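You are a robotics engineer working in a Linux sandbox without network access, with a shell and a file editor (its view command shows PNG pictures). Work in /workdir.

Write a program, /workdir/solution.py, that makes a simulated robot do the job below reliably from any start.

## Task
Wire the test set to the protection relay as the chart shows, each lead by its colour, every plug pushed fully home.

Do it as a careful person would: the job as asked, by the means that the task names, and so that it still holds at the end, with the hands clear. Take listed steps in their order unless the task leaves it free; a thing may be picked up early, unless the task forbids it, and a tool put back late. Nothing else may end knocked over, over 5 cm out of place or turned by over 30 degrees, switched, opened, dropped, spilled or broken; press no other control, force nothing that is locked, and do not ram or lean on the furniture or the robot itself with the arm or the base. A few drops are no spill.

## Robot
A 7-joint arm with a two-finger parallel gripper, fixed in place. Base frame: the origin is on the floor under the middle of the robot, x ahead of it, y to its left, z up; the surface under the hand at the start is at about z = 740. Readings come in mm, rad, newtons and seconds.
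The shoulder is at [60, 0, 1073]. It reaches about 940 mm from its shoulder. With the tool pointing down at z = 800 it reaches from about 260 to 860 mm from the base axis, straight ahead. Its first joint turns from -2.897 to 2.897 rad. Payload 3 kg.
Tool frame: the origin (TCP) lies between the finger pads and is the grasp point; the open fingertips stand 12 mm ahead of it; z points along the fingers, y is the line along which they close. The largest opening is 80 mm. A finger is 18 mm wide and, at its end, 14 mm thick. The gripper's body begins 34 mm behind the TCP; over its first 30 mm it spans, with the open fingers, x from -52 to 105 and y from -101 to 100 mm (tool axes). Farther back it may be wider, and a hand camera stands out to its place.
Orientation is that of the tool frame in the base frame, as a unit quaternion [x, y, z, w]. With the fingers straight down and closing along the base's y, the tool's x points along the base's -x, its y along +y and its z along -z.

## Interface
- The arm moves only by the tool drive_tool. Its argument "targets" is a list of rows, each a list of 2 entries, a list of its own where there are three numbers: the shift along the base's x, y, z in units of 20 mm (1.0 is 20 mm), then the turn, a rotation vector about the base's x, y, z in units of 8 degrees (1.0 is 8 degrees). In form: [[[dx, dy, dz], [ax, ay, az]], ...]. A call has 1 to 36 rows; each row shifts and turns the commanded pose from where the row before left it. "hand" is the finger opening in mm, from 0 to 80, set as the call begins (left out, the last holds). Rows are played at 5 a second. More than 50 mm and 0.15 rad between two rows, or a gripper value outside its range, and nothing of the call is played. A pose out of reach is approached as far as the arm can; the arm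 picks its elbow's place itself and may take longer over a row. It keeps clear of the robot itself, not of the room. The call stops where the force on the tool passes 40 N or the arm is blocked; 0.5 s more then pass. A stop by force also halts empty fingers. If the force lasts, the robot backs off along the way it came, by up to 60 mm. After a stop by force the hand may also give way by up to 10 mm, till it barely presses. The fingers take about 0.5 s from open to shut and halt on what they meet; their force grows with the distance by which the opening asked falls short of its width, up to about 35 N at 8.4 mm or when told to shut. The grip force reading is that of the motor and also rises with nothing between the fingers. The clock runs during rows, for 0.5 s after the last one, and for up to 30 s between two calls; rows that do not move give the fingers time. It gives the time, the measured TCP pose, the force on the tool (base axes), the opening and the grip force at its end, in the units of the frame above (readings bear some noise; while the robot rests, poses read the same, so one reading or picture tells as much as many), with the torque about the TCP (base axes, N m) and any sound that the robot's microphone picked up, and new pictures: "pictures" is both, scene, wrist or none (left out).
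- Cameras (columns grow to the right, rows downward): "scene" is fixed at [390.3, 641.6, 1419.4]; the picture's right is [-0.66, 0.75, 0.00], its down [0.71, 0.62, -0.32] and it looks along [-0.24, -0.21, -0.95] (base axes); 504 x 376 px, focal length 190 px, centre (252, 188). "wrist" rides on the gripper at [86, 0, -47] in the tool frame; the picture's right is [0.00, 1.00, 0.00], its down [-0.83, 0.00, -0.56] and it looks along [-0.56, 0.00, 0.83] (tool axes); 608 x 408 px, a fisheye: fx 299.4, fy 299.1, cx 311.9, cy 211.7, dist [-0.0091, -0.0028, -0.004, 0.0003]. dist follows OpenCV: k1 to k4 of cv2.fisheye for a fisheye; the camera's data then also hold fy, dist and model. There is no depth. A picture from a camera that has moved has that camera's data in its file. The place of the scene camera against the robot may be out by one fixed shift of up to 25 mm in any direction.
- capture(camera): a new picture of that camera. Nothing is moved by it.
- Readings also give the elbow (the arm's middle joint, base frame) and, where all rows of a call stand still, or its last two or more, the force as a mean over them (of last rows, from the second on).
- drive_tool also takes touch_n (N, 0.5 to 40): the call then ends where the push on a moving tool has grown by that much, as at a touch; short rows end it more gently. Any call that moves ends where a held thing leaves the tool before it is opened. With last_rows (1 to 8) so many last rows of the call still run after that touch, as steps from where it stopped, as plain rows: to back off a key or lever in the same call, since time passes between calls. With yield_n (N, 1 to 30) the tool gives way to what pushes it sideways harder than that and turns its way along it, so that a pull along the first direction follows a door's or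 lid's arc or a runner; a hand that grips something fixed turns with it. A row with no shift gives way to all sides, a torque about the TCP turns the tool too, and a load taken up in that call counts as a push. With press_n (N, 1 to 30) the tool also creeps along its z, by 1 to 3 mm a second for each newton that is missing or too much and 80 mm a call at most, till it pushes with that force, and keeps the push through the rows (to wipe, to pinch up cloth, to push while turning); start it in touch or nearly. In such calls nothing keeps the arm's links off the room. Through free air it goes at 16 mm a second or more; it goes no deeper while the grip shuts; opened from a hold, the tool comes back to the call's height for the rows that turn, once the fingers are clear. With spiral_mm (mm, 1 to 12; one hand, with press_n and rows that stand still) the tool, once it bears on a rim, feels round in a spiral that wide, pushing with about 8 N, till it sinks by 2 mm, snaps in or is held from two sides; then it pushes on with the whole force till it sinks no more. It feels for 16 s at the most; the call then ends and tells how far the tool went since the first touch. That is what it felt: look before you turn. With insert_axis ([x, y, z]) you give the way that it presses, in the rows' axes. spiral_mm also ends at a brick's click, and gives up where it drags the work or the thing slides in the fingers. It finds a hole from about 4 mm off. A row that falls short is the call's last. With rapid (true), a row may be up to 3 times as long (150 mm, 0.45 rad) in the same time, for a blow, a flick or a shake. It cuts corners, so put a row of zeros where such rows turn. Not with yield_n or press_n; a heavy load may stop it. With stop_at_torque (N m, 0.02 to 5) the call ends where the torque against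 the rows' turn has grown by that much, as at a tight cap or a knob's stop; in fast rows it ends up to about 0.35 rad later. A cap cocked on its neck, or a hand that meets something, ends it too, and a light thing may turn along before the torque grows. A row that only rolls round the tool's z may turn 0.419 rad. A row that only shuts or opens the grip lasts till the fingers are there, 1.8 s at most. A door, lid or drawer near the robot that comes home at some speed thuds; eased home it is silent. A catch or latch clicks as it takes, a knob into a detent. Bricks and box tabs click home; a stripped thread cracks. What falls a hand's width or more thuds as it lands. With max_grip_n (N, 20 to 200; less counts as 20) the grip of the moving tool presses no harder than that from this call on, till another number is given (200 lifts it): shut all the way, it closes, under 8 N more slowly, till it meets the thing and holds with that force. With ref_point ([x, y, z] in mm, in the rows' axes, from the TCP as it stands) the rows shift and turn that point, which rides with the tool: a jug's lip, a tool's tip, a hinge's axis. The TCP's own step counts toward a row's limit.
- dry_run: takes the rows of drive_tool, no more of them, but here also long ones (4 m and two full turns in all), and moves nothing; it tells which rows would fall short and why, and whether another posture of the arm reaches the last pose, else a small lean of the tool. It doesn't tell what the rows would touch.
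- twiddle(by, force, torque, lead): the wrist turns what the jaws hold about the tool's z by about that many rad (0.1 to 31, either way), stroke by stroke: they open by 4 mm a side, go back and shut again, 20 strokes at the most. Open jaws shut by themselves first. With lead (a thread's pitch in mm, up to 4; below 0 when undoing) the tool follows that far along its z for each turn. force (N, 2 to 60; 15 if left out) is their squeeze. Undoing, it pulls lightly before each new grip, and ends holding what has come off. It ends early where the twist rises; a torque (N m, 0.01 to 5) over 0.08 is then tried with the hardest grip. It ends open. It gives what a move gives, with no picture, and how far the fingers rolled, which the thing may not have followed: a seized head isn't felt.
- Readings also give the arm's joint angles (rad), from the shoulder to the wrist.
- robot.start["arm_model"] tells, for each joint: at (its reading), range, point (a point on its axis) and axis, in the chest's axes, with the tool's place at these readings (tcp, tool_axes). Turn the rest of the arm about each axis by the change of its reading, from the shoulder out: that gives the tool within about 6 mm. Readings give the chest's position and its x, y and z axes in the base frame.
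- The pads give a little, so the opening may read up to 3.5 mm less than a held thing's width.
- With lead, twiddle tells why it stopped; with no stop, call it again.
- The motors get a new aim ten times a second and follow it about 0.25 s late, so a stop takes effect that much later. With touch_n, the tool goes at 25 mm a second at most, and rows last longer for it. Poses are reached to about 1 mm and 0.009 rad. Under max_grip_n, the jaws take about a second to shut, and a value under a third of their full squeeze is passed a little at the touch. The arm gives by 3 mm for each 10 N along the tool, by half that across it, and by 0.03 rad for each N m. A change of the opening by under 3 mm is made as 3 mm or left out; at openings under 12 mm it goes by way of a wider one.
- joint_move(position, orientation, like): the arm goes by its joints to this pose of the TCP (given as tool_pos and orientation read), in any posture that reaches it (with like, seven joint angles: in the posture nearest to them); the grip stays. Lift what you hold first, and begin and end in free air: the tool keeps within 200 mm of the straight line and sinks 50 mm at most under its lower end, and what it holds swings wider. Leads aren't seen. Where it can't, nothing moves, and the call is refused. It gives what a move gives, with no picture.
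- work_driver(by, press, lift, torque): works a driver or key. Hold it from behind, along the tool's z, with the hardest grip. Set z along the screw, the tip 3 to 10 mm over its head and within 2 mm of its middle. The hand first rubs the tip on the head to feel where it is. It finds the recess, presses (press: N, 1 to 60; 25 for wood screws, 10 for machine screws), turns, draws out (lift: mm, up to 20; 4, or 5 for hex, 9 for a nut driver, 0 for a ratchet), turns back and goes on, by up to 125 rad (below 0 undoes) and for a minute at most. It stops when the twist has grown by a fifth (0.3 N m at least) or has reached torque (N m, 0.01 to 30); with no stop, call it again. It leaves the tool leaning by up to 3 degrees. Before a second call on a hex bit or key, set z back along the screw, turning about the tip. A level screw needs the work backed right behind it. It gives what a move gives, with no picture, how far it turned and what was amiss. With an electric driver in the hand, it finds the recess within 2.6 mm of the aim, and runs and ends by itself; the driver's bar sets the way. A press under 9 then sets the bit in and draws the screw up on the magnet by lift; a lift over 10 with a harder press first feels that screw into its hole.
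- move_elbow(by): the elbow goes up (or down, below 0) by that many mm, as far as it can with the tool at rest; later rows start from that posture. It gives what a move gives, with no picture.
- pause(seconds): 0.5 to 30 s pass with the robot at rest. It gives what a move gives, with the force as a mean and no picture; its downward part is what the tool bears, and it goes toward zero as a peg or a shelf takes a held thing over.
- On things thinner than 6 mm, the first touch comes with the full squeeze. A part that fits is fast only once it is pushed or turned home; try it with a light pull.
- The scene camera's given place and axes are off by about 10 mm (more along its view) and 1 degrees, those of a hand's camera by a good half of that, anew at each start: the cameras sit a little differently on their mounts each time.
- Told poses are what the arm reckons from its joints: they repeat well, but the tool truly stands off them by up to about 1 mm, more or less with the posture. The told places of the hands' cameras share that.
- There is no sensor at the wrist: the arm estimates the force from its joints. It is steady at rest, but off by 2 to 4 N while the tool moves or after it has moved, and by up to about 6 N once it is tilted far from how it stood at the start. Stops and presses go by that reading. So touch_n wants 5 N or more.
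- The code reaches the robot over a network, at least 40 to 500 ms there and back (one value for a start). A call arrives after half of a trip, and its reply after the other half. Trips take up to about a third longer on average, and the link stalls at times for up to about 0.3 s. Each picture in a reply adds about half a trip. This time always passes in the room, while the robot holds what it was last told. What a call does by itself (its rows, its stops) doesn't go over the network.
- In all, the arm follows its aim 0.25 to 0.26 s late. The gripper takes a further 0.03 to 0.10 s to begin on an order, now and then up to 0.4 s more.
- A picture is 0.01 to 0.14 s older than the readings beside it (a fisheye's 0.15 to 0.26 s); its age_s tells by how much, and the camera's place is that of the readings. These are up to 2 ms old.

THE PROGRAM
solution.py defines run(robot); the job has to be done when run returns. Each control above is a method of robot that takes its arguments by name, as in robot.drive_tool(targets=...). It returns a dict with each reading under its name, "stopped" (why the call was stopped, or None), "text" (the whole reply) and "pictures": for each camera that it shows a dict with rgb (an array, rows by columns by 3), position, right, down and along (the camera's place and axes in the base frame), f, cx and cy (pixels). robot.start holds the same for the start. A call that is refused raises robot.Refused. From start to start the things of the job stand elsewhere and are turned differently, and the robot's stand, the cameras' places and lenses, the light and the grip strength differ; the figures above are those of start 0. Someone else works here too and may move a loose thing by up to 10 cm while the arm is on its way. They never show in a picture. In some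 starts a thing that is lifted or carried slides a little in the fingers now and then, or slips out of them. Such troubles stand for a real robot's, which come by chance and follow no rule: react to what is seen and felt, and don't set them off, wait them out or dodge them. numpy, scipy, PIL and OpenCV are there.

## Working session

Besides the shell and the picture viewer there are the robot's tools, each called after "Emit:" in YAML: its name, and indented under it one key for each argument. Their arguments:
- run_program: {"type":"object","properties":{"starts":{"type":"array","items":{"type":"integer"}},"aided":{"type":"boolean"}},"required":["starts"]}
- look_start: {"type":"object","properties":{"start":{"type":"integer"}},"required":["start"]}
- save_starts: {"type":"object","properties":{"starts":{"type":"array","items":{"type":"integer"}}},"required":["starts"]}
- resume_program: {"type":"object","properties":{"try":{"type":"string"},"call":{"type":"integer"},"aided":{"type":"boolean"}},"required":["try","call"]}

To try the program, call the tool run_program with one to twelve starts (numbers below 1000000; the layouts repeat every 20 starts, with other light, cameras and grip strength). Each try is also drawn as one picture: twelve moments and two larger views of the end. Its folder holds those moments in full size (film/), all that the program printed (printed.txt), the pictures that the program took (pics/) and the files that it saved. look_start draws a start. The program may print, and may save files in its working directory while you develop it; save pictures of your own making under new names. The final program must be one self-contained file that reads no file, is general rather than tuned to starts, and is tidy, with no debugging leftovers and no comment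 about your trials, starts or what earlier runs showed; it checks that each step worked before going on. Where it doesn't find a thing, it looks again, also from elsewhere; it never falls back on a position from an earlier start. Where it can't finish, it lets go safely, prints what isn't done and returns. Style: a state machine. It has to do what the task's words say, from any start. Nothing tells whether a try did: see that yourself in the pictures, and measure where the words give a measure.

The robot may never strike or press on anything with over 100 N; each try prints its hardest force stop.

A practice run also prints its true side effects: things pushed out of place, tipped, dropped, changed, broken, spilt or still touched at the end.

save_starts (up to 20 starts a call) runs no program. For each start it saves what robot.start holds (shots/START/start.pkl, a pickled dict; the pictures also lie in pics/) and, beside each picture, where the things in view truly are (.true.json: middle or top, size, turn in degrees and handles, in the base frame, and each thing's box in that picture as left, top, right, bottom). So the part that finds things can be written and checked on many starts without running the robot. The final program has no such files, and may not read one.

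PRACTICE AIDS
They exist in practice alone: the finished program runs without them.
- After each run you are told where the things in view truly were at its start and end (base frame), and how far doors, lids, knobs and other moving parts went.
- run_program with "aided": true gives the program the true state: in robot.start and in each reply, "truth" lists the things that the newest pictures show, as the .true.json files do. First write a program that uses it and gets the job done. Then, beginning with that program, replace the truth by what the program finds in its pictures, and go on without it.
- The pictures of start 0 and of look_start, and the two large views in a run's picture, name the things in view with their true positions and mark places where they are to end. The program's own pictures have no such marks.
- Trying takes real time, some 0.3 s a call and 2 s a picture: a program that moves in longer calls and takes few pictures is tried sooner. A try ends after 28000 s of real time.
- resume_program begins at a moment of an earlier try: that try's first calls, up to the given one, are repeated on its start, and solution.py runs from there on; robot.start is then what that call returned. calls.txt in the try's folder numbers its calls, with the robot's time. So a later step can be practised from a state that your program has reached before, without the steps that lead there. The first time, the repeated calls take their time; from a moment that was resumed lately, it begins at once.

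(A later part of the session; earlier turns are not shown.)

Emit:
run_program:
  starts: [40,41,42,44,46,47,52,53,55,56,58,59]

```text
start 40: the program ran to its end; ended at 923 s after 251 calls; force stops 0; side effects: none; picture: runs/017_start40/film.png
truly, at the start (base frame, mm): red test lead middle [370.0, 311.0, 743.0]; red plug middle [491.0, 388.0, 746.0], turned -66.0 degrees; red plug middle [509.0, 347.0, 746.0], turned -66.0 degrees; yellow test lead middle [183.0, 701.0, 742.0]; yellow plug middle [308.0, 773.0, 746.0], turned -69.0 degrees; yellow plug middle [324.0, 731.0, 746.0], turned -69.0 degrees; blue test lead middle [476.0, 198.0, 743.0]; blue plug middle [561.0, 314.0, 746.0], turned -45.0 degrees; blue plug middle [592.0, 282.0, 746.0], turned -45.0 degrees; black test lead middle [281.0, 416.0, 743.0]; black plug middle [335.0, 555.0, 746.0], turned -31.0 degrees; black plug middle [371.0, 520.0, 746.0], turned -24.0 degrees; green test lead middle [560.0, 73.0, 743.0]; green plug middle [587.0, 214.0, 746.0], turned -20.0 degrees; green plug middle [629.0, 199.0, 746.0], turned -20.0 degrees; white test lead middle [328.0, 382.0, 743.0]
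truly, at the end (base frame, mm): red test lead middle [404.0, 452.0, 769.0]; red plug middle [553.0, 433.0, 785.0], turned -45.0 degrees; red plug middle [346.0, 629.0, 785.0], turned -42.0 degrees; yellow test lead middle [445.0, 437.0, 785.0]; yellow plug middle [374.0, 603.0, 785.0], turned -43.0 degrees; yellow plug middle [607.0, 379.0, 785.0], turned -45.0 degrees; blue test lead middle [464.0, 382.0, 780.0]; blue plug middle [401.0, 577.0, 785.0], turned -43.0 degrees; blue plug middle [661.0, 326.0, 785.0], turned -45.0 degrees; black test lead middle [441.0, 417.0, 778.0]; black plug middle [580.0, 406.0, 785.0], turned 135.0 degrees; black plug middle [429.0, 551.0, 785.0], turned 137.0 degrees; green test lead middle [497.0, 343.0, 775.0]; green plug middle [688.0, 299.0, 785.0], turned -45.0 degrees; green plug middle [457.0, 525.0, 785.0], turned -43.0 degrees; white test lead middle [467.0, 387.0, 768.0]
chart: red to 1, yellow to 3, blue to 5, black to 2, green to 6, white to 4
green lead: the plug did not go home
All six leads are wired as the chart shows, every plug home.
wall 2358

start 41: the program ran to its end; ended at 1199 s after 303 calls; force stops 0; side effects: none; picture: runs/017_start41/film.png
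truly, at the start (base frame, mm): red test lead middle [470.0, -156.0, 743.0]; red plug middle [608.0, -175.0, 746.0], turned -106.0 degrees; red plug middle [601.0, -220.0, 746.0], turned -106.0 degrees; yellow test lead middle [543.0, 172.0, 743.0]; yellow plug middle [679.0, 218.0, 746.0], turned -80.0 degrees; yellow plug middle [687.0, 174.0, 746.0], turned -80.0 degrees; blue test lead middle [354.0, -234.0, 742.0]; blue plug middle [503.0, -242.0, 746.0], turned -97.0 degrees; blue plug middle [483.0, -269.0, 746.0], turned -93.0 degrees; black test lead middle [418.0, -25.0, 743.0]; black plug middle [556.0, 13.0, 746.0], turned -84.0 degrees; black plug middle [561.0, -32.0, 746.0], turned -84.0 degrees; green test lead middle [436.0, -349.0, 743.0]; green plug middle [577.0, -379.0, 746.0], turned -107.0 degrees; green plug middle [559.0, -419.0, 746.0], turned -119.0 degrees; white test lead middle [450.0, -89.0, 745.0]
truly, at the end (base frame, mm): red test lead middle [549.0, -39.0, 769.0]; red plug middle [648.0, -185.0, 785.0], turned -90.0 degrees; red plug middle [656.0, 104.0, 785.0], turned -92.0 degrees; yellow test lead middle [567.0, -97.0, 770.0]; yellow plug middle [655.0, 66.0, 785.0], turned -91.0 degrees; yellow plug middle [648.0, -261.0, 785.0], turned -90.0 degrees; blue test lead middle [556.0, -155.0, 772.0]; blue plug middle [654.0, 28.0, 785.0], turned -91.0 degrees; blue plug middle [648.0, -337.0, 785.0], turned -90.0 degrees; black test lead middle [541.0, -108.0, 763.0]; black plug middle [648.0, -223.0, 785.0], turned -90.0 degrees; black plug middle [653.0, -9.0, 785.0], turned -92.0 degrees; green test lead middle [553.0, -209.0, 770.0]; green plug middle [648.0, -375.0, 785.0], turned -90.0 degrees; green plug middle [652.0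, -47.0, 785.0], turned -92.0 degrees; white test lead middle [588.0, -231.0, 772.0]
chart: red to 1, yellow to 3, blue to 5, black to 2, green to 6, white to 4
blue lead: the plug did not go home
All six leads are wired as the chart shows, every plug home.
wall 3017

start 42: the program ran to its end; ended at 1038 s after 320 calls; force stops 0; side effects: none; picture: runs/017_start42/film.png
truly, at the start (base frame, mm): red test lead middle [109.0, -413.0, 743.0]; red plug middle [230.0, -491.0, 746.0], turned -132.0 degrees; red plug middle [199.0, -525.0, 746.0], turned -132.0 degrees; yellow test lead middle [423.0, -151.0, 743.0]; yellow plug middle [473.0, -286.0, 746.0], turned -169.0 degrees; yellow plug middle [429.0, -295.0, 746.0], turned -169.0 degrees; blue test lead middle [36.0, -501.0, 743.0]; blue plug middle [165.0, -575.0, 746.0], turned -126.0 degrees; blue plug middle [136.0, -592.0, 746.0], turned -122.0 degrees; black test lead middle [272.0, -245.0, 743.0]; black plug middle [369.0, -350.0, 746.0], turned -146.0 degrees; black plug middle [332.0, -375.0, 746.0], turned -146.0 degrees; green test lead middle [4.0, -531.0, 743.0]; green plug middle [111.0, -644.0, 746.0], turned -140.0 degrees; green plug middle [58.0, -649.0, 746.0], turned -136.0 degrees; white test lead middle [200.0, -310.0, 743.0]
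truly, at the end (base frame, mm): red test lead middle [313.0, -394.0, 779.0]; red plug middle [286.0, -557.0, 785.0], turned -133.0 degrees; red plug middle [477.0, -344.0, 785.0], turned -135.0 degrees; yellow test lead middle [261.0, -420.0, 765.0]; yellow plug middle [450.0, -371.0, 785.0], turned -135.0 degrees; yellow plug middle [234.0, -613.0, 785.0], turned -133.0 degrees; blue test lead middle [229.0, -472.0, 767.0]; blue plug middle [423.0, -398.0, 785.0], turned -134.0 degrees; blue plug middle [182.0, -669.0, 785.0], turned -133.0 degrees; black test lead middle [262.0, -418.0, 761.0]; black plug middle [260.0, -585.0, 785.0], turned -134.0 degrees; black plug middle [396.0, -425.0, 785.0], turned -135.0 degrees; green test lead middle [185.0, -499.0, 765.0]; green plug middle [369.0, -452.0, 785.0], turned -135.0 degrees; green plug middle [156.0, -696.0, 785.0], turned -133.0 degrees; white test lead middle [196.0, -486.0, 759.0]
chart: red to 1, yellow to 3, blue to 5, black to 2, green to 6, white to 4
yellow lead: the hand met something on its way down
All six leads are wired as the chart shows, every plug home.
wall 2561

start 44: the program ran to its end; ended at 1003 s after 256 calls; force stops 0; side effects: none; picture: runs/017_start44/film.png
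truly, at the start (base frame, mm): red test lead middle [414.0, 318.0, 743.0]; red plug middle [552.0, 362.0, 746.0], turned -78.0 degrees; red plug middle [555.0, 325.0, 746.0], turned -77.0 degrees; yellow test lead middle [200.0, 488.0, 743.0]; yellow plug middle [284.0, 605.0, 746.0], turned -45.0 degrees; yellow plug middle [316.0, 573.0, 746.0], turned -45.0 degrees; blue test lead middle [484.0, 170.0, 743.0]; blue plug middle [594.0, 261.0, 746.0], turned -59.0 degrees; blue plug middle [617.0, 223.0, 746.0], turned -59.0 degrees; black test lead middle [300.0, 413.0, 743.0]; black plug middle [371.0, 538.0, 746.0], turned -38.0 degrees; black plug middle [406.0, 510.0, 746.0], turned -38.0 degrees; green test lead middle [547.0, 54.0, 743.0]; green plug middle [634.0, 169.0, 746.0], turned -46.0 degrees; green plug middle [665.0, 137.0, 746.0], turned -46.0 degrees; white test lead middle [387.0, 352.0, 745.0]
truly, at the end (base frame, mm): red test lead middle [432.0, 437.0, 766.0]; red plug middle [595.0, 399.0, 785.0], turned -48.0 degrees; red plug middle [397.0, 601.0, 785.0], turned -45.0 degrees; yellow test lead middle [469.0, 397.0, 772.0]; yellow plug middle [646.0, 343.0, 785.0], turned -48.0 degrees; yellow plug middle [424.0, 574.0, 785.0], turned -45.0 degrees; blue test lead middle [501.0, 349.0, 778.0]; blue plug middle [450.0, 547.0, 785.0], turned -45.0 degrees; blue plug middle [697.0, 287.0, 785.0], turned -48.0 degrees; black test lead middle [459.0, 371.0, 765.0]; black plug middle [620.0, 371.0, 785.0], turned -48.0 degrees; black plug middle [477.0, 520.0, 785.0], turned -45.0 degrees; green test lead middle [543.0, 311.0, 784.0]; green plug middle [722.0, 258.0, 785.0], turned -48.0 degrees; green plug middle [504.0, 493.0, 785.0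], turned -45.0 degrees; white test lead middle [531.0, 299.0, 773.0]
chart: red to 1, yellow to 3, blue to 5, black to 2, green to 6, white to 4
yellow lead: the plug slipped in the fingers
All six leads are wired as the chart shows, every plug home.
wall 2379

start 46: the program ran to its end; ended at 991 s after 281 calls; force stops 0; side effects: none; picture: runs/017_start46/film.png
truly, at the start (base frame, mm): red test lead middle [358.0, 177.0, 743.0]; red plug middle [450.0, 279.0, 746.0], turned -51.0 degrees; red plug middle [482.0, 256.0, 746.0], turned -54.0 degrees; yellow test lead middle [195.0, 458.0, 743.0]; yellow plug middle [293.0, 564.0, 746.0], turned -52.0 degrees; yellow plug middle [321.0, 528.0, 746.0], turned -52.0 degrees; blue test lead middle [458.0, 90.0, 745.0]; blue plug middle [496.0, 218.0, 746.0], turned -33.0 degrees; blue plug middle [553.0, 209.0, 747.0], turned -41.0 degrees; black test lead middle [266.0, 315.0, 743.0]; black plug middle [349.0, 432.0, 746.0], turned -44.0 degrees; black plug middle [381.0, 400.0, 746.0], turned -44.0 degrees; green test lead middle [481.0, 104.0, 743.0]; green plug middle [606.0, 173.0, 746.0], turned -71.0 degrees; green plug middle [622.0, 131.0, 746.0], turned -71.0 degrees; white test lead middle [370.0, 268.0, 744.0]
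truly, at the end (base frame, mm): red test lead middle [363.0, 400.0, 763.0]; red plug middle [355.0, 560.0, 785.0], turned -41.0 degrees; red plug middle [553.0, 370.0, 785.0], turned -45.0 degrees; yellow test lead middle [420.0, 343.0, 762.0]; yellow plug middle [382.0, 533.0, 785.0], turned -45.0 degrees; yellow plug middle [607.0, 316.0, 785.0], turned -45.0 degrees; blue test lead middle [465.0, 312.0, 767.0]; blue plug middle [409.0, 507.0, 785.0], turned -45.0 degrees; blue plug middle [661.0, 262.0, 785.0], turned -45.0 degrees; black test lead middle [428.0, 330.0, 759.0]; black plug middle [580.0, 343.0, 785.0], turned -45.0 degrees; black plug middle [436.0, 480.0, 785.0], turned -45.0 degrees; green test lead middle [495.0, 267.0, 764.0]; green plug middle [687.0, 234.0, 785.0], turned 135.0 degrees; green plug middle [463.0, 453.0, 785.0], turned 135.0 degrees; white test lead middle [468.0, 269.0, 756.0]
chart: red to 1, yellow to 3, blue to 5, black to 2, green to 6, white to 4
yellow lead: the hand met something on its way down
All six leads are wired as the chart shows, every plug home.
wall 2541

start 47: the program ran to its end; ended at 1697 s after 568 calls; force stops 2, the hardest at 76 N; side effects: none; picture: runs/017_start47/film.png
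truly, at the start (base frame, mm): red test lead middle [357.0, -74.0, 743.0]; red plug middle [498.0, -48.0, 746.0], turned -89.0 degrees; red plug middle [499.0, -93.0, 746.0], turned -89.0 degrees; yellow test lead middle [385.0, 268.0, 743.0]; yellow plug middle [528.0, 275.0, 746.0], turned -96.0 degrees; yellow plug middle [523.0, 230.0, 746.0], turned -96.0 degrees; blue test lead middle [358.0, -180.0, 743.0]; blue plug middle [501.0, -168.0, 746.0], turned -94.0 degrees; blue plug middle [498.0, -212.0, 746.0], turned -94.0 degrees; black test lead middle [399.0, 35.0, 744.0]; black plug middle [515.0, 123.0, 746.0], turned -61.0 degrees; black plug middle [526.0, 92.0, 746.0], turned -51.0 degrees; green test lead middle [321.0, -332.0, 743.0]; green plug middle [451.0, -272.0, 746.0], turned -74.0 degrees; green plug middle [463.0, -315.0, 746.0], turned -74.0 degrees; white test lead middle [407.0, 5.0, 743.0]
truly, at the end (base frame, mm): red test lead middle [479.0, 52.0, 762.0]; red plug middle [597.0, 195.0, 785.0], turned -90.0 degrees; red plug middle [597.0, -85.0, 785.0], turned -90.0 degrees; yellow test lead middle [505.0, -2.0, 770.0]; yellow plug middle [597.0, -161.0, 785.0], turned -90.0 degrees; yellow plug middle [597.0, 157.0, 785.0], turned -90.0 degrees; blue test lead middle [498.0, -58.0, 777.0]; blue plug middle [597.0, 119.0, 785.0], turned -90.0 degrees; blue plug middle [597.0, -237.0, 785.0], turned -90.0 degrees; black test lead middle [454.0, 16.0, 756.0]; black plug middle [598.0, 81.0, 785.0], turned -90.0 degrees; black plug middle [558.0, 30.0, 757.0], turned -32.0 degrees; green test lead middle [501.0, -115.0, 771.0]; green plug middle [597.0, -275.0, 785.0], turned -90.0 degrees; green plug middle [598.0, 43.0, 785.0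], turned -90.0 degrees; white test lead middle [483.0, -94.0, 762.0]
chart: red to 1, yellow to 3, blue to 5, black to 2, green to 6, white to 4
black lead: its cord could not be drawn away
black lead: its cord could not be drawn away
black lead: no place was found at which it can be taken
black lead: no place was found at which it can be taken
black lead: no place was found at which it can be taken
black lead: no place was found at which it can be taken
Not done: black lead at the relay
wall 3637

start 52: the program ran to its end; ended at 1624 s after 457 calls; force stops 1, the hardest at 40 N; side effects: none; picture: runs/017_start52/film.png
truly, at the start (base frame, mm): red test lead middle [108.0, -388.0, 743.0]; red plug middle [222.0, -471.0, 746.0], turned -136.0 degrees; red plug middle [196.0, -505.0, 746.0], turned -135.0 degrees; yellow test lead middle [300.0, -229.0, 745.0]; yellow plug middle [442.0, -235.0, 746.0], turned -104.0 degrees; yellow plug middle [436.0, -280.0, 747.0], turned -102.0 degrees; blue test lead middle [32.0, -505.0, 743.0]; blue plug middle [164.0, -560.0, 746.0], turned -122.0 degrees; blue plug middle [141.0, -598.0, 746.0], turned -122.0 degrees; black test lead middle [315.0, -222.0, 743.0]; black plug middle [405.0, -333.0, 746.0], turned -149.0 degrees; black plug middle [366.0, -356.0, 746.0], turned -146.0 degrees; green test lead middle [-70.0, -632.0, 743.0]; green plug middle [73.0, -648.0, 746.0], turned -105.0 degrees; green plug middle [61.0, -691.0, 746.0], turned -105.0 degrees; white test lead middle [189.0, -382.0, 743.0]
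truly, at the end (base frame, mm): red test lead middle [317.0, -377.0, 765.0]; red plug middle [292.0, -553.0, 785.0], turned -135.0 degrees; red plug middle [491.0, -355.0, 785.0], turned -137.0 degrees; yellow test lead middle [290.0, -433.0, 768.0]; yellow plug middle [238.0, -607.0, 785.0], turned -135.0 degrees; yellow plug middle [464.0, -381.0, 785.0], turned -137.0 degrees; blue test lead middle [246.0, -460.0, 773.0]; blue plug middle [436.0, -407.0, 785.0], turned -137.0 degrees; blue plug middle [185.0, -661.0, 785.0], turned -136.0 degrees; black test lead middle [264.0, -437.0, 759.0]; black plug middle [265.0, -580.0, 785.0], turned -135.0 degrees; black plug middle [408.0, -433.0, 785.0], turned -137.0 degrees; green test lead middle [201.0, -504.0, 772.0]; green plug middle [158.0, -687.0, 785.0], turned -135.0 degrees; green plug middle [381.0, -459.0, 785.0], turned -137.0 degrees; white test lead middle [194.0, -466.0, 760.0]
chart: red to 1, yellow to 3, blue to 5, black to 2, green to 6, white to 4
red lead: its cord could not be drawn away
red lead: its cord could not be drawn away
red lead: its cord could not be drawn away
red lead: its cord could not be drawn away
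red lead: the fingers shut to 20 mm, not on the lead alone
yellow lead: the plug did not go home
blue lead: the plug did not go home
All six leads are wired as the chart shows, every plug home.
wall 3914

start 53: the program ran to its end; ended at 1247 s after 325 calls; force stops 3, the hardest at 40 N; side effects: none; picture: runs/017_start53/film.png
truly, at the start (base frame, mm): red test lead middle [433.0, 227.0, 743.0]; red plug middle [536.0, 318.0, 746.0], turned -56.0 degrees; red plug middle [565.0, 294.0, 746.0], turned -56.0 degrees; yellow test lead middle [298.0, 377.0, 745.0]; yellow plug middle [336.0, 522.0, 746.0], turned -24.0 degrees; yellow plug middle [366.0, 495.0, 746.0], turned -19.0 degrees; blue test lead middle [547.0, 116.0, 743.0]; blue plug middle [600.0, 249.0, 746.0], turned -31.0 degrees; blue plug middle [638.0, 226.0, 746.0], turned -31.0 degrees; black test lead middle [326.0, 352.0, 743.0]; black plug middle [428.0, 456.0, 746.0], turned -53.0 degrees; black plug middle [451.0, 416.0, 746.0], turned -45.0 degrees; green test lead middle [627.0, 52.0, 743.0]; green plug middle [701.0, 175.0, 746.0], turned -40.0 degrees; green plug middle [735.0, 146.0, 746.0], turned -40.0 degrees; white test lead middle [410.0, 282.0, 743.0]
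truly, at the end (base frame, mm): red test lead middle [461.0, 375.0, 768.0]; red plug middle [427.0, 571.0, 785.0], turned -44.0 degrees; red plug middle [610.0, 351.0, 785.0], turned -44.0 degrees; yellow test lead middle [493.0, 364.0, 778.0]; yellow plug middle [664.0, 299.0, 785.0], turned 135.0 degrees; yellow plug middle [454.0, 545.0, 785.0], turned 136.0 degrees; blue test lead middle [531.0, 315.0, 775.0]; blue plug middle [481.0, 518.0, 785.0], turned -44.0 degrees; blue plug middle [719.0, 246.0, 785.0], turned -45.0 degrees; black test lead middle [482.0, 338.0, 770.0]; black plug middle [637.0, 325.0, 785.0], turned -44.0 degrees; black plug middle [508.0, 492.0, 785.0], turned -44.0 degrees; green test lead middle [573.0, 277.0, 772.0]; green plug middle [746.0, 219.0, 785.0], turned -44.0 degrees; green plug middle [535.0, 465.0, 785.0], turned -44.0 degrees; white test lead middle [551.0, 294.0, 769.0]
chart: red to 1, yellow to 3, blue to 5, black to 2, green to 6, white to 4
green lead: the plug did not go home
All six leads are wired as the chart shows, every plug home.
wall 3439

start 55: the program ran to its end; ended at 1364 s after 372 calls; force stops 0; side effects: none; picture: runs/017_start55/film.png
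truly, at the start (base frame, mm): red test lead middle [372.0, -176.0, 743.0]; red plug middle [512.0, -135.0, 746.0], turned -78.0 degrees; red plug middle [512.0, -180.0, 746.0], turned -85.0 degrees; yellow test lead middle [410.0, 130.0, 743.0]; yellow plug middle [546.0, 175.0, 746.0], turned -82.0 degrees; yellow plug middle [554.0, 132.0, 746.0], turned -85.0 degrees; blue test lead middle [417.0, -234.0, 743.0]; blue plug middle [558.0, -229.0, 746.0], turned -93.0 degrees; blue plug middle [557.0, -274.0, 746.0], turned -94.0 degrees; black test lead middle [394.0, 89.0, 743.0]; black plug middle [536.0, 81.0, 746.0], turned -95.0 degrees; black plug middle [529.0, 42.0, 746.0], turned -99.0 degrees; green test lead middle [405.0, -324.0, 743.0]; green plug middle [546.0, -355.0, 746.0], turned -111.0 degrees; green plug middle [529.0, -397.0, 746.0], turned -111.0 degrees; white test lead middle [347.0, -28.0, 743.0]
truly, at the end (base frame, mm): red test lead middle [550.0, 12.0, 782.0]; red plug middle [597.0, -135.0, 785.0], turned -90.0 degrees; red plug middle [597.0, 145.0, 785.0], turned -90.0 degrees; yellow test lead middle [505.0, -58.0, 773.0]; yellow plug middle [598.0, 107.0, 785.0], turned 90.0 degrees; yellow plug middle [597.0, -211.0, 785.0], turned 90.0 degrees; blue test lead middle [515.0, -111.0, 772.0]; blue plug middle [598.0, 69.0, 785.0], turned -90.0 degrees; blue plug middle [598.0, -287.0, 785.0], turned -90.0 degrees; black test lead middle [481.0, -69.0, 764.0]; black plug middle [597.0, -173.0, 785.0], turned -90.0 degrees; black plug middle [595.0, 31.0, 785.0], turned -89.0 degrees; green test lead middle [501.0, -166.0, 772.0]; green plug middle [598.0, -325.0, 785.0], turned -90.0 degrees; green plug middle [598.0, -7.0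, 785.0], turned -90.0 degrees; white test lead middle [483.0, -148.0, 761.0]
chart: red to 1, yellow to 3, blue to 5, black to 2, green to 6, white to 4
black lead: the hand met something on its way down
yellow lead: the hand met something on its way down
All six leads are wired as the chart shows, every plug home.
wall 3403

start 56: the program ran to its end; ended at 1218 s after 303 calls; force stops 0; side effects: none; picture: runs/017_start56/film.png
truly, at the start (base frame, mm): red test lead middle [371.0, -60.0, 743.0]; red plug middle [513.0, -42.0, 746.0], turned -92.0 degrees; red plug middle [511.0, -87.0, 746.0], turned -92.0 degrees; yellow test lead middle [417.0, 162.0, 743.0]; yellow plug middle [559.0, 184.0, 746.0], turned -90.0 degrees; yellow plug middle [559.0, 139.0, 746.0], turned -90.0 degrees; blue test lead middle [443.0, -148.0, 743.0]; blue plug middle [586.0, -140.0, 746.0], turned -96.0 degrees; blue plug middle [582.0, -185.0, 746.0], turned -96.0 degrees; black test lead middle [429.0, 57.0, 743.0]; black plug middle [572.0, 65.0, 746.0], turned -96.0 degrees; black plug middle [568.0, 20.0, 746.0], turned -96.0 degrees; green test lead middle [417.0, -396.0, 743.0]; green plug middle [540.0, -323.0, 746.0], turned -68.0 degrees; green plug middle [557.0, -365.0, 746.0], turned -68.0 degrees; white test lead middle [451.0, -40.0, 743.0]
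truly, at the end (base frame, mm): red test lead middle [554.0, -19.0, 766.0]; red plug middle [640.0, -141.0, 785.0], turned 54.0 degrees; red plug middle [648.0, 145.0, 785.0], turned -89.0 degrees; yellow test lead middle [547.0, -55.0, 772.0]; yellow plug middle [641.0, -217.0, 785.0], turned -90.0 degrees; yellow plug middle [647.0, 107.0, 785.0], turned -90.0 degrees; blue test lead middle [551.0, -105.0, 761.0]; blue plug middle [647.0, 69.0, 785.0], turned -90.0 degrees; blue plug middle [641.0, -293.0, 785.0], turned -90.0 degrees; black test lead middle [527.0, -102.0, 763.0]; black plug middle [647.0, 31.0, 785.0], turned -90.0 degrees; black plug middle [640.0, -179.0, 785.0], turned -90.0 degrees; green test lead middle [552.0, -167.0, 787.0]; green plug middle [641.0, -331.0, 785.0], turned -90.0 degrees; green plug middle [648.0, -7.0, 785.0], turned -90.0 degrees; white test lead middle [543.0, -131.0, 764.0]
chart: red to 1, yellow to 3, blue to 5, black to 2, green to 6, white to 4
yellow lead: the plug did not go home
All six leads are wired as the chart shows, every plug home.
wall 2948

start 58: the program ran to its end; ended at 1193 s after 336 calls; force stops 0; side effects: none; picture: runs/017_start58/film.png
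truly, at the start (base frame, mm): red test lead middle [420.0, 256.0, 744.0]; red plug middle [553.0, 307.0, 747.0], turned -82.0 degrees; red plug middle [565.0, 255.0, 747.0], turned -75.0 degrees; yellow test lead middle [219.0, 508.0, 743.0]; yellow plug middle [326.0, 604.0, 746.0], turned -57.0 degrees; yellow plug middle [350.0, 566.0, 746.0], turned -57.0 degrees; blue test lead middle [580.0, 111.0, 743.0]; blue plug middle [645.0, 239.0, 746.0], turned -36.0 degrees; blue plug middle [681.0, 212.0, 746.0], turned -36.0 degrees; black test lead middle [325.0, 357.0, 743.0]; black plug middle [413.0, 470.0, 746.0], turned -47.0 degrees; black plug middle [444.0, 437.0, 746.0], turned -47.0 degrees; green test lead middle [656.0, 64.0, 743.0]; green plug middle [749.0, 173.0, 746.0], turned -49.0 degrees; green plug middle [778.0, 139.0, 746.0], turned -49.0 degrees; white test lead middle [465.0, 233.0, 743.0]
truly, at the end (base frame, mm): red test lead middle [460.0, 399.0, 781.0]; red plug middle [624.0, 362.0, 785.0], turned -45.0 degrees; red plug middle [420.0, 566.0, 785.0], turned -42.0 degrees; yellow test lead middle [495.0, 356.0, 771.0]; yellow plug middle [678.0, 309.0, 785.0], turned -45.0 degrees; yellow plug middle [448.0, 540.0, 785.0], turned -42.0 degrees; blue test lead middle [535.0, 315.0, 779.0]; blue plug middle [476.0, 514.0, 785.0], turned -42.0 degrees; blue plug middle [731.0, 255.0, 785.0], turned -45.0 degrees; black test lead middle [486.0, 351.0, 760.0]; black plug middle [651.0, 336.0, 785.0], turned -46.0 degrees; black plug middle [503.0, 489.0, 785.0], turned -43.0 degrees; green test lead middle [577.0, 278.0, 775.0]; green plug middle [758.0, 228.0, 785.0], turned -45.0 degrees; green plug middle [531.0, 463.0, 785.0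], turned -42.0 degrees; white test lead middle [563.0, 280.0, 762.0]
chart: red to 1, yellow to 3, blue to 5, black to 2, green to 6, white to 4
white lead: the plug did not go home
white lead: its cord could not be drawn away
green lead: the plug did not go home
All six leads are wired as the chart shows, every plug home.
wall 3009

start 59: the program ran to its end; ended at 1272 s after 363 calls; force stops 0; side effects: none; picture: runs/017_start59/film.png
truly, at the start (base frame, mm): red test lead middle [361.0, -135.0, 743.0]; red plug middle [504.0, -126.0, 746.0], turned -96.0 degrees; red plug middle [500.0, -171.0, 746.0], turned -96.0 degrees; yellow test lead middle [407.0, 227.0, 743.0]; yellow plug middle [550.0, 211.0, 746.0], turned -105.0 degrees; yellow plug middle [538.0, 168.0, 746.0], turned -105.0 degrees; blue test lead middle [338.0, -237.0, 743.0]; blue plug middle [480.0, -218.0, 746.0], turned -91.0 degrees; blue plug middle [479.0, -263.0, 746.0], turned -91.0 degrees; black test lead middle [360.0, 55.0, 743.0]; black plug middle [494.0, 105.0, 746.0], turned -79.0 degrees; black plug middle [503.0, 61.0, 746.0], turned -79.0 degrees; green test lead middle [454.0, -310.0, 743.0]; green plug middle [559.0, -218.0, 746.0], turned -85.0 degrees; green plug middle [563.0, -263.0, 746.0], turned -85.0 degrees; white test lead middle [410.0, -70.0, 743.0]
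truly, at the end (base frame, mm): red test lead middle [528.0, -3.0, 771.0]; red plug middle [598.0, -135.0, 785.0], turned -90.0 degrees; red plug middle [606.0, 145.0, 785.0], turned -91.0 degrees; yellow test lead middle [507.0, -51.0, 769.0]; yellow plug middle [597.0, -211.0, 785.0], turned -90.0 degrees; yellow plug middle [605.0, 107.0, 785.0], turned -90.0 degrees; blue test lead middle [502.0, -107.0, 777.0]; blue plug middle [604.0, 69.0, 785.0], turned -91.0 degrees; blue plug middle [598.0, -287.0, 785.0], turned -90.0 degrees; black test lead middle [531.0, -68.0, 777.0]; black plug middle [603.0, 31.0, 785.0], turned -91.0 degrees; black plug middle [598.0, -173.0, 785.0], turned 83.0 degrees; green test lead middle [490.0, -173.0, 776.0]; green plug middle [604.0, -6.0, 785.0], turned -91.0 degrees; green plug middle [597.0, -325.0, 785.0], turned -90.0 degrees; white test lead middle [472.0, -156.0, 763.0]
chart: red to 1, yellow to 3, blue to 5, black to 2, green to 6, white to 4
black lead: the hand met something on its way down
black lead: the hand met something on its way down
black lead: the plug could not be brought to its socket
black lead: the plug could not be brought to its socket
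black lead: the plug could not be brought to its socket
black lead: the plug could not be brought to its socket
All six leads are wired as the chart shows, every plug home.
wall 3358
```

```bash
cd /workdir && cat my/brief.py && for s in 40 41 42 44 46 47 52 53 55 56 58 59; do echo "== $s"; grep -E "HARD|hooked|STOP|TXT|pressed" runs/017_start$s/notes.txt | cut -c1-260; done
```

```text
import sys,re
for run in sys.argv[1:]:
    print('=====',run); line=''
    for l in open(f'/workdir/runs/{run}/notes.txt'):
        h,b=l.rstrip().split('] ',1)
        if b in('survey','choose','look_closely','grasp','carry','insert','let_go','put_down','search','calibrate','read_chart','touch_bench'): continue
        if 'out of reach' in b: line+=' OOR'; continue
        if b.startswith('hooked') and re.search(r' 6[4-7]\.\]$',b) or b.startswith('high True'): continue
        if re.match(r'\w+\*?\(-?\d',b):
            print(line); items=re.findall(r'(\w+\*?)\((-?\d+),(-?\d+),(-?\d+),([\d.]+)\)',b)
            line=h+'] '+' '.join(f"{n[:3]}{'*' if n[-1]=='*' else ''}({a},{l},{y}{'' if float(m)>.75 else ',m'+m})" for n,a,l,y,m in items)+' '+''.join(c[0].upper() if c!='black' else 'K' for c in re.findall(r"'(\w+)'",b))+'\n    '
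            continue
        b=re.sub(r'\[-?[\d.]+, -?[\d.]+, -?[\d.]+\]$','',b) if not b.startswith('STOP') else b
        b=re.sub(r'\s+',' ',b).replace('[ ','[').replace(' skew 0','').replace(' tilt 12.0','').replace(' pull 0','').replace(' gap 20 ',' ')
        line+=' | '+b
    print(line)
== 40
[159 565s] TXT out of reach, approached as far as the arm can: row 16 (row 16: the arm is stretched; short by 19.0 mm and 0.0 rad)
[175 626s] TXT out of reach, approached as far as the arm can: row 16 (row 16: the arm is stretched; short by 19.0 mm and 0.0 rad)
== 41
== 42
[200 682s] TXT out of reach, approached as far as the arm can: row 6 (row 6: joint 5, 6 at its end (1 is at the shoulder); short by 15.0 mm and 0.017 rad)
[201 685s] TXT out of reach, approached as far as the arm can: row 1 (row 1: joint 5, 6 at its end (1 is at the shoulder); short by 4.0 mm and 0.122 rad)
[202 686s] TXT out of reach, approached as far as the arm can: row 1 (row 1: joint 5, 6 at its end (1 is at the shoulder); short by 28.0 mm and 0.07 rad)
[203 687s] TXT out of reach, approached as far as the arm can: row 1 (row 1: joint 5, 6 at its end (1 is at the shoulder); short by 9.0 mm and 0.017 rad)
[204 688s] TXT out of reach, approached as far as the arm can: row 1 (row 1: joint 5, 6 at its end (1 is at the shoulder); short by 24.0 mm and 0.122 rad)
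[205 689s] TXT out of reach, approached as far as the arm can: row 1 (row 1: joint 5, 6 at its end (1 is at the shoulder); short by 29.0 mm and 0.052 rad)
[206 690s] TXT out of reach, approached as far as the arm can: row 1 (row 1: joint 5, 6 at its end (1 is at the shoulder); short by 29.0 mm and 0.052 rad)
[207 692s] TXT out of reach, approached as far as the arm can: row 1 (row 1: joint 5, 6 at its end (1 is at the shoulder); short by 12.0 mm and 0.105 rad)
[208 693s] TXT out of reach, approached as far as the arm can: row 1 (row 1: joint 5, 6 at its end (1 is at the shoulder); short by 30.0 mm and 0.087 rad)
[209 694s] TXT out of reach, approached as far as the arm can: row 1 (row 1: joint 5, 6 at its end (1 is at the shoulder); short by 25.0 mm and 0.035 rad)
[210 695s] TXT out of reach, approached as far as the arm can: row 1 (row 1: joint 5, 6 at its end (1 is at the shoulder); short by 29.0 mm and 0.07 rad)
[211 697s] TXT out of reach, approached as far as the arm can: row 1 (row 1: joint 5, 6 at its end (1 is at the shoulder); short by 21.0 mm and 0.105 rad)
[212 698s] TXT out of reach, approached as far as the arm can: row 1 (row 1: joint 5, 6 at its end (1 is at the shoulder); short by 33.0 mm and 0.07 rad)
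[213 700s] TXT out of reach, approached as far as the arm can: row 1 (row 1: joint 5, 6 at its end (1 is at the shoulder); short by 17.0 mm and 0.105 rad)
[214 700s] TXT out of reach, approached as far as the arm can: row 1 (row 1: joint 5, 6 at its end (1 is at the shoulder); short by 24.0 mm and 0.052 rad)
[215 701s] TXT out of reach, approached as far as the arm can: row 1 (row 1: joint 5, 6 at its end (1 is at the shoulder); short by 25.0 mm and 0.035 rad)
[216 702s] TXT out of reach, approached as far as the arm can: row 1 (row 1: joint 5, 6 at its end (1 is at the shoulder); short by 16.0 mm and 0.105 rad)
[221 719s] TXT out of reach, approached as far as the arm can: row 3 (row 3: joint 5, 6 at its end (1 is at the shoulder); short by 9.0 mm and 0.017 rad)
[222 721s] TXT out of reach, approached as far as the arm can: row 1 (row 1: joint 5, 6 at its end (1 is at the shoulder); short by 15.0 mm and 0.105 rad)
[223 721s] TXT out of reach, approached as far as the arm can: row 1 (row 1: joint 5, 6 at its end (1 is at the shoulder); short by 30.0 mm and 0.087 rad)
[224 722s] TXT out of reach, approached as far as the arm can: row 1 (row 1: joint 5, 6 at its end (1 is at the shoulder); short by 25.0 mm and 0.035 rad)
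[225 723s] TXT out of reach, approached as far as the arm can: row 1 (row 1: joint 5, 6 at its end (1 is at the shoulder); short by 30.0 mm and 0.052 rad)
[226 725s] TXT out of reach, approached as far as the arm can: row 1 (row 1: joint 5, 6 at its end (1 is at the shoulder); short by 31.0 mm and 0.087 rad)
[227 726s] TXT out of reach, approached as far as the arm can: row 1 (row 1: joint 5, 6 at its end (1 is at the shoulder); short by 35.0 mm and 0.087 rad)
[228 728s] TXT out of reach, approached as far as the arm can: row 1 (row 1: joint 5, 6 at its end (1 is at the shoulder); short by 17.0 mm and 0.122 rad)
[229 729s] TXT out of reach, approached as far as the arm can: row 1 (row 1: joint 5, 6 at its end (1 is at the shoulder); short by 28.0 mm and 0.052 rad)
[230 730s] TXT out of reach, approached as far as the arm can: row 1 (row 1: joint 5, 6 at its end (1 is at the shoulder); short by 29.0 mm and 0.035 rad)
[231 731s] TXT out of reach, approached as far as the arm can: row 1 (row 1: joint 5, 6 at its end (1 is at the shoulder); short by 15.0 mm and 0.122 rad)
[240 760s] TXT out of reach, approached as far as the arm can: row 6 (row 6: joint 5, 6 at its end (1 is at the shoulder); short by 16.0 mm and 0.0 rad)
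== 44
[160 609s] TXT heard: thud
[170 660s] TXT out of reach, approached as far as the arm can: row 4 (row 4: the arm is stretched; short by 9.0 mm and 0.0 rad)
== 46
== 47
[169 557s] HARD stops so far: 1, the hardest at 40 N grasp {'touch_n': 8} stopped in row 20: the force on the tool passed its limit at 40 N (the readings are from after the stop); the commanded pose is now the measured one [0.3, 0.7, 0.0]
[291 973s] HARD stops so far: 2, the hardest at 76 N grasp {'touch_n': 8} stopped in row 20: the force on the tool passed its limit at 76 N (the readings are from after the stop); the commanded pose is now the measured one [-0.3, -0.1, 0.2]
[451 1531s] pressed (3, 0) False [ 4.  -0.4  0.6]
[475 1596s] TXT out of reach, approached as far as the arm can: row 10 (row 10: joint 2, 7 at its end (1 is at the shoulder); short by 4.0 mm and 0.035 rad)
[478 1605s] TXT out of reach, approached as far as the arm can: row 3 (row 3: the arm would meet the robot's body; short by 4.0 mm and 0.0 rad)
[480 1608s] TXT out of reach, approached as far as the arm can: row 1 (row 1: the arm would meet the robot's body; short by 15.0 mm and 0.0 rad)
[481 1609s] TXT out of reach, approached as far as the arm can: row 1 (row 1: the arm would meet the robot's body; short by 29.0 mm and 0.0 rad)
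[482 1610s] TXT out of reach, approached as far as the arm can: row 1 (row 1: the arm would meet the robot's body; short by 31.0 mm and 0.122 rad)
[483 1611s] TXT out of reach, approached as far as the arm can: row 1 (row 1: the arm would meet the robot's body; short by 29.0 mm and 0.0 rad)
[484 1612s] TXT out of reach, approached as far as the arm can: row 1 (row 1: the arm would meet the robot's body; short by 19.0 mm and 0.122 rad)
[485 1612s] TXT out of reach, approached as far as the arm can: row 1 (row 1: the arm would meet the robot's body; short by 29.0 mm and 0.0 rad)
[486 1613s] TXT out of reach, approached as far as the arm can: row 1 (row 1: the arm would meet the robot's body; short by 32.0 mm and 0.122 rad)
[487 1614s] TXT out of reach, approached as far as the arm can: row 1 (row 1: the arm would meet the robot's body; short by 29.0 mm and 0.0 rad)
[488 1615s] TXT out of reach, approached as far as the arm can: row 1 (row 1: the arm would meet the robot's body; short by 28.0 mm and 0.122 rad)
[489 1616s] TXT out of reach, approached as far as the arm can: row 1 (row 1: the arm would meet the robot's body; short by 29.0 mm and 0.0 rad)
[490 1617s] TXT out of reach, approached as far as the arm can: row 1 (row 1: the arm would meet the robot's body; short by 19.0 mm and 0.122 rad)
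[491 1618s] TXT out of reach, approached as far as the arm can: row 1 (row 1: the arm would meet the robot's body; short by 29.0 mm and 0.0 rad)
[492 1619s] TXT out of reach, approached as far as the arm can: row 1 (row 1: the arm would meet the robot's body; short by 39.0 mm and 0.105 rad)
[493 1619s] TXT out of reach, approached as far as the arm can: row 1 (row 1: the arm would meet the robot's body; short by 29.0 mm and 0.0 rad)
[494 1620s] TXT out of reach, approached as far as the arm can: row 1 (row 1: the arm would meet the robot's body; short by 28.0 mm and 0.122 rad)
[495 1621s] TXT out of reach, approached as far as the arm can: row 1 (row 1: the arm would meet the robot's body; short by 29.0 mm and 0.0 rad)
[496 1622s] TXT out of reach, approached as far as the arm can: row 1 (row 1: the arm would meet the robot's body; short by 21.0 mm and 0.122 rad)
[497 1623s] TXT out of reach, approached as far as the arm can: row 1 (row 1: the arm would meet the robot's body; short by 29.0 mm and 0.0 rad)
[498 1624s] TXT out of reach, approached as far as the arm can: row 1 (row 1: the arm would meet the robot's body; short by 38.0 mm and 0.105 rad)
[499 1624s] TXT out of reach, approached as far as the arm can: row 1 (row 1: the arm would meet the robot's body; short by 29.0 mm and 0.0 rad)
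[500 1627s] TXT out of reach, approached as far as the arm can: row 1 (row 1: the arm would meet the robot's body; short by 31.0 mm and 0.122 rad)
[501 1628s] TXT out of reach, approached as far as the arm can: row 1 (row 1: the arm would meet the robot's body; short by 29.0 mm and 0.0 rad)
[502 1628s] TXT out of reach, approached as far as the arm can: row 1 (row 1: the arm would meet the robot's body; short by 19.0 mm and 0.122 rad)
[503 1629s] TXT out of reach, approached as far as the arm can: row 1 (row 1: the arm would meet the robot's body; short by 29.0 mm and 0.0 rad)
[504 1630s] TXT out of reach, approached as far as the arm can: row 1 (row 1: the arm would meet the robot's body; short by 32.0 mm and 0.122 rad)
[505 1631s] TXT out of reach, approached as far as the arm can: row 1 (row 1: the arm would meet the robot's body; short by 29.0 mm and 0.0 rad)
[506 1632s] TXT out of reach, approached as far as the arm can: row 1 (row 1: the arm would meet the robot's body; short by 27.0 mm and 0.122 rad)
[507 1633s] TXT out of reach, approached as far as the arm can: row 1 (row 1: the arm would meet the robot's body; short by 29.0 mm and 0.0 rad)
[508 1634s] TXT out of reach, approached as far as the arm can: row 1 (row 1: the arm would meet the robot's body; short by 19.0 mm and 0.122 rad)
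[509 1634s] TXT out of reach, approached as far as the arm can: row 1 (row 1: the arm would meet the robot's body; short by 29.0 mm and 0.0 rad)
[510 1635s] TXT out of reach, approached as far as the arm can: row 1 (row 1: the arm would meet the robot's body; short by 37.0 mm and 0.105 rad)
[511 1636s] TXT out of reach, approached as far as the arm can: row 1 (row 1: the arm would meet the robot's body; short by 29.0 mm and 0.0 rad)
[512 1637s] TXT out of reach, approached as far as the arm can: row 1 (row 1: the arm would meet the robot's body; short by 26.0 mm and 0.122 rad)
[513 1638s] TXT out of reach, approached as far as the arm can: row 1 (row 1: the arm would meet the robot's body; short by 29.0 mm and 0.0 rad)
[514 1639s] TXT out of reach, approached as far as the arm can: row 1 (row 1: the arm would meet the robot's body; short by 21.0 mm and 0.122 rad)
[515 1639s] TXT out of reach, approached as far as the arm can: row 1 (row 1: the arm would meet the robot's body; short by 29.0 mm and 0.0 rad)
[516 1640s] TXT out of reach, approached as far as the arm can: row 1 (row 1: the arm would meet the robot's body; short by 38.0 mm and 0.105 rad)
[517 1641s] TXT out of reach, approached as far as the arm can: row 1 (row 1: the arm would meet the robot's body; short by 29.0 mm and 0.0 rad)
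[518 1644s] TXT out of reach, approached as far as the arm can: row 1 (row 1: the arm would meet the robot's body; short by 31.0 mm and 0.122 rad)
[519 1644s] TXT out of reach, approached as far as the arm can: row 1 (row 1: the arm would meet the robot's body; short by 29.0 mm and 0.0 rad)
[520 1645s] TXT out of reach, approached as far as the arm can: row 1 (row 1: the arm would meet the robot's body; short by 19.0 mm and 0.122 rad)
[521 1646s] TXT out of reach, approached as far as the arm can: row 1 (row 1: the arm would meet the robot's body; short by 29.0 mm and 0.0 rad)
[522 1647s] TXT out of reach, approached as far as the arm can: row 1 (row 1: the arm would meet the robot's body; short by 32.0 mm and 0.122 rad)
[523 1648s] TXT out of reach, approached as far as the arm can: row 1 (row 1: the arm would meet the robot's body; short by 29.0 mm and 0.0 rad)
[524 1649s] TXT out of reach, approached as far as the arm can: row 1 (row 1: the arm would meet the robot's body; short by 31.0 mm and 0.122 rad)
[525 1649s] TXT out of reach, approached as far as the arm can: row 1 (row 1: the arm would meet the robot's body; short by 29.0 mm and 0.0 rad)
[526 1650s] TXT out of reach, approached as far as the arm can: row 1 (row 1: the arm would meet the robot's body; short by 34.0 mm and 0.122 rad)
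[527 1651s] TXT out of reach, approached as far as the arm can: row 1 (row 1: the arm would meet the robot's body; short by 29.0 mm and 0.0 rad)
[528 1652s] TXT out of reach, approached as far as the arm can: row 1 (row 1: the arm would meet the robot's body; short by 31.0 mm and 0.122 rad)
[529 1653s] TXT out of reach, approached as far as the arm can: row 1 (row 1: the arm would meet the robot's body; short by 29.0 mm and 0.0 rad)
[530 1654s] TXT out of reach, approached as far as the arm can: row 1 (row 1: the arm would meet the robot's body; short by 19.0 mm and 0.122 rad)
[531 1655s] TXT out of reach, approached as far as the arm can: row 1 (row 1: the arm would meet the robot's body; short by 29.0 mm and 0.0 rad)
[532 1656s] TXT out of reach, approached as far as the arm can: row 1 (row 1: the arm would meet the robot's body; short by 32.0 mm and 0.122 rad)
[533 1657s] TXT out of reach, approached as far as the arm can: row 1 (row 1: the arm would meet the robot's body; short by 29.0 mm and 0.0 rad)
[534 1658s] TXT out of reach, approached as far as the arm can: row 1 (row 1: the arm would meet the robot's body; short by 28.0 mm and 0.122 rad)
[535 1658s] TXT out of reach, approached as far as the arm can: row 1 (row 1: the arm would meet the robot's body; short by 29.0 mm and 0.0 rad)
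[536 1659s] TXT out of reach, approached as far as the arm can: row 1 (row 1: the arm would meet the robot's body; short by 18.0 mm and 0.122 rad)
[537 1660s] TXT out of reach, approached as far as the arm can: row 1 (row 1: the arm would meet the robot's body; short by 29.0 mm and 0.0 rad)
[538 1661s] TXT out of reach, approached as far as the arm can: row 1 (row 1: the arm would meet the robot's body; short by 39.0 mm and 0.105 rad)
[539 1662s] TXT out of reach, approached as far as the arm can: row 1 (row 1: the arm would meet the robot's body; short by 29.0 mm and 0.0 rad)
[540 1663s] TXT out of reach, approached as far as the arm can: row 1 (row 1: the arm would meet the robot's body; short by 25.0 mm and 0.122 rad)
[541 1664s] TXT out of reach, approached as far as the arm can: row 1 (row 1: the arm would meet the robot's body; short by 29.0 mm and 0.0 rad)
[542 1664s] TXT out of reach, approached as far as the arm can: row 1 (row 1: the arm would meet the robot's body; short by 23.0 mm and 0.122 rad)
[543 1665s] TXT out of reach, approached as far as the arm can: row 1 (row 1: the arm would meet the robot's body; short by 29.0 mm and 0.0 rad)
[544 1666s] TXT out of reach, approached as far as the arm can: row 1 (row 1: the arm would meet the robot's body; short by 39.0 mm and 0.105 rad)
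[545 1667s] TXT out of reach, approached as far as the arm can: row 1 (row 1: the arm would meet the robot's body; short by 29.0 mm and 0.0 rad)
[546 1669s] TXT out of reach, approached as far as the arm can: row 1 (row 1: the arm would meet the robot's body; short by 31.0 mm and 0.122 rad)
[547 1670s] TXT out of reach, approached as far as the arm can: row 1 (row 1: the arm would meet the robot's body; short by 29.0 mm and 0.0 rad)
[548 1671s] TXT out of reach, approached as far as the arm can: row 1 (row 1: the arm would meet the robot's body; short by 19.0 mm and 0.122 rad)
[549 1672s] TXT out of reach, approached as far as the arm can: row 1 (row 1: the arm would meet the robot's body; short by 29.0 mm and 0.0 rad)
[550 1673s] TXT out of reach, approached as far as the arm can: row 1 (row 1: the arm would meet the robot's body; short by 32.0 mm and 0.122 rad)
[551 1673s] TXT out of reach, approached as far as the arm can: row 1 (row 1: the arm would meet the robot's body; short by 29.0 mm and 0.0 rad)
[552 1674s] TXT out of reach, approached as far as the arm can: row 1 (row 1: the arm would meet the robot's body; short by 29.0 mm and 0.122 rad)
[553 1675s] TXT out of reach, approached as far as the arm can: row 1 (row 1: the arm would meet the robot's body; short by 29.0 mm and 0.0 rad)
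[554 1676s] TXT out of reach, approached as far as the arm can: row 1 (row 1: the arm would meet the robot's body; short by 17.0 mm and 0.122 rad)
[555 1677s] TXT out of reach, approached as far as the arm can: row 1 (row 1: the arm would meet the robot's body; short by 29.0 mm and 0.0 rad)
[556 1678s] TXT out of reach, approached as far as the arm can: row 1 (row 1: the arm would meet the robot's body; short by 38.0 mm and 0.105 rad)
[557 1679s] TXT out of reach, approached as far as the arm can: row 1 (row 1: the arm would meet the robot's body; short by 29.0 mm and 0.0 rad)
[558 1680s] TXT out of reach, approached as far as the arm can: row 1 (row 1: the arm would meet the robot's body; short by 25.0 mm and 0.122 rad)
[559 1680s] TXT out of reach, approached as far as the arm can: row 1 (row 1: the arm would meet the robot's body; short by 29.0 mm and 0.0 rad)
[560 1681s] TXT out of reach, approached as far as the arm can: row 1 (row 1: the arm would meet the robot's body; short by 24.0 mm and 0.122 rad)
[561 1682s] TXT out of reach, approached as far as the arm can: row 1 (row 1: the arm would meet the robot's body; short by 29.0 mm and 0.0 rad)
[562 1683s] TXT out of reach, approached as far as the arm can: row 1 (row 1: the arm would meet the robot's body; short by 37.0 mm and 0.087 rad)
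[563 1684s] TXT out of reach, approached as far as the arm can: row 1 (row 1: the arm would meet the robot's body; short by 29.0 mm and 0.0 rad)
== 52
[201 704s] HARD stops so far: 1, the hardest at 40 N grasp {'touch_n': 8} stopped in row 20: the force on the tool passed its limit at 40 N (the readings are from after the stop); the commanded pose is now the measured one [-0.8, -0.5, 0.9]
[428 1552s] pressed (0, 1) False [ 2.6 -0.6  0.2]
[446 1597s] pressed (5, 0) False [ 1.4 -1.  -0.5]
== 53
[58 200s] HARD stops so far: 1, the hardest at 40 N grasp {'hand': 0} stopped in row 1: the force on the tool passed its limit at 40 N (the readings are from after the stop); the commanded pose is now the measured one [-1.1, 0.2, 2.1]
[58 200s] STOP stopped in row 1: the force on the tool passed its limit at 40 N (the readings are from after the stop); the commanded pose is now the measured one [-1.1, 0.2, 2.1]
[215 801s] TXT out of reach, approached as far as the arm can: row 12 (row 12: joint 7 at its end (1 is at the shoulder); short by 2.0 mm and 0.087 rad)
[312 1211s] HARD stops so far: 2, the hardest at 40 N insert {'press_n': 30.0, 'insert_axis': [0.6998869821392948, 0.7142536049835173, 0.0]} stopped in row 7: the force on the tool passed its limit at 40 N (the readings are from after the stop); the commanded 
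[313 1213s] HARD stops so far: 3, the hardest at 40 N insert {'press_n': 30.0, 'insert_axis': [0.6998869821392948, 0.7142536049835173, 0.0]} stopped in row 9: the force on the tool passed its limit at 40 N (the readings are from after the stop); the commanded 
== 55
[169 647s] TXT out of reach, approached as far as the arm can: row 1 (row 1: joint 5, 6 at its end (1 is at the shoulder); short by 15.0 mm and 0.017 rad)
[170 648s] TXT out of reach, approached as far as the arm can: row 1 (row 1: joint 5, 6 at its end (1 is at the shoulder); short by 9.0 mm and 0.035 rad)
[171 649s] TXT out of reach, approached as far as the arm can: row 1 (row 1: joint 5, 6 at its end (1 is at the shoulder); short by 11.0 mm and 0.105 rad)
[172 650s] TXT out of reach, approached as far as the arm can: row 1 (row 1: joint 5, 6 at its end (1 is at the shoulder); short by 30.0 mm and 0.087 rad)
[173 651s] TXT out of reach, approached as far as the arm can: row 1 (row 1: joint 5, 6 at its end (1 is at the shoulder); short by 22.0 mm and 0.105 rad)
[174 656s] TXT out of reach, approached as far as the arm can: row 1 (row 1: joint 5, 6 at its end (1 is at the shoulder); short by 12.0 mm and 0.07 rad)
[175 657s] TXT out of reach, approached as far as the arm can: row 1 (row 1: joint 5, 6 at its end (1 is at the shoulder); short by 25.0 mm and 0.07 rad)
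[176 668s] TXT out of reach, approached as far as the arm can: row 1 (row 1: joint 5, 6, 7 at its end (1 is at the shoulder); short by 17.0 mm and 0.105 rad)
[177 669s] TXT out of reach, approached as far as the arm can: row 1 (row 1: joint 5, 6, 7 at its end (1 is at the shoulder); short by 23.0 mm and 0.087 rad)
[178 670s] TXT out of reach, approached as far as the arm can: row 1 (row 1: joint 5, 6, 7 at its end (1 is at the shoulder); short by 30.0 mm and 0.052 rad)
[179 671s] TXT out of reach, approached as far as the arm can: row 1 (row 1: joint 5, 6, 7 at its end (1 is at the shoulder); short by 28.0 mm and 0.122 rad)
[180 681s] TXT out of reach, approached as far as the arm can: row 4 (row 4: joint 6, 7 at its end (1 is at the shoulder); short by 29.0 mm and 0.122 rad)
[182 689s] TXT out of reach, approached as far as the arm can: row 3 (row 3: joint 6, 7 at its end (1 is at the shoulder); short by 16.0 mm and 0.0 rad)
[184 693s] TXT out of reach, approached as far as the arm can: row 2 (row 2: joint 6, 7 at its end (1 is at the shoulder); short by 16.0 mm and 0.017 rad)
[185 695s] TXT out of reach, approached as far as the arm can: row 1 (row 1: joint 6, 7 at its end (1 is at the shoulder); short by 12.0 mm and 0.017 rad)
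[186 696s] TXT out of reach, approached as far as the arm can: row 1 (row 1: joint 6, 7 at its end (1 is at the shoulder); short by 37.0 mm and 0.122 rad)
[187 697s] TXT out of reach, approached as far as the arm can: row 1 (row 1: joint 6, 7 at its end (1 is at the shoulder); short by 9.0 mm and 0.0 rad)
[188 698s] TXT out of reach, approached as far as the arm can: row 1 (row 1: joint 6, 7 at its end (1 is at the shoulder); short by 31.0 mm and 0.087 rad)
[189 699s] TXT out of reach, approached as far as the arm can: row 1 (row 1: joint 6, 7 at its end (1 is at the shoulder); short by 14.0 mm and 0.017 rad)
[190 701s] TXT out of reach, approached as far as the arm can: row 1 (row 1: joint 6, 7 at its end (1 is at the shoulder); short by 9.0 mm and 0.017 rad)
[192 708s] TXT out of reach, approached as far as the arm can: row 1 (row 1: joint 6, 7 at its end (1 is at the shoulder); short by 38.0 mm and 0.087 rad)
[193 709s] TXT out of reach, approached as far as the arm can: row 1 (row 1: joint 6, 7 at its end (1 is at the shoulder); short by 32.0 mm and 0.105 rad)
[194 710s] TXT out of reach, approached as far as the arm can: row 1 (row 1: joint 6, 7 at its end (1 is at the shoulder); short by 34.0 mm and 0.07 rad)
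[195 717s] TXT out of reach, approached as far as the arm can: row 1 (row 1: joint 6, 7 at its end (1 is at the shoulder); short by 26.0 mm and 0.122 rad)
[196 719s] TXT out of reach, approached as far as the arm can: row 1 (row 1: joint 6, 7 at its end (1 is at the shoulder); short by 19.0 mm and 0.052 rad)
[197 720s] TXT out of reach, approached as far as the arm can: row 1 (row 1: joint 6, 7 at its end (1 is at the shoulder); short by 20.0 mm and 0.035 rad)
[198 721s] TXT out of reach, approached as far as the arm can: row 1 (row 1: joint 6, 7 at its end (1 is at the shoulder); short by 9.0 mm and 0.122 rad)
[361 1334s] pressed (3, 0) False [ 2.   0.5 -0.3]
== 56
== 58
== 59
```

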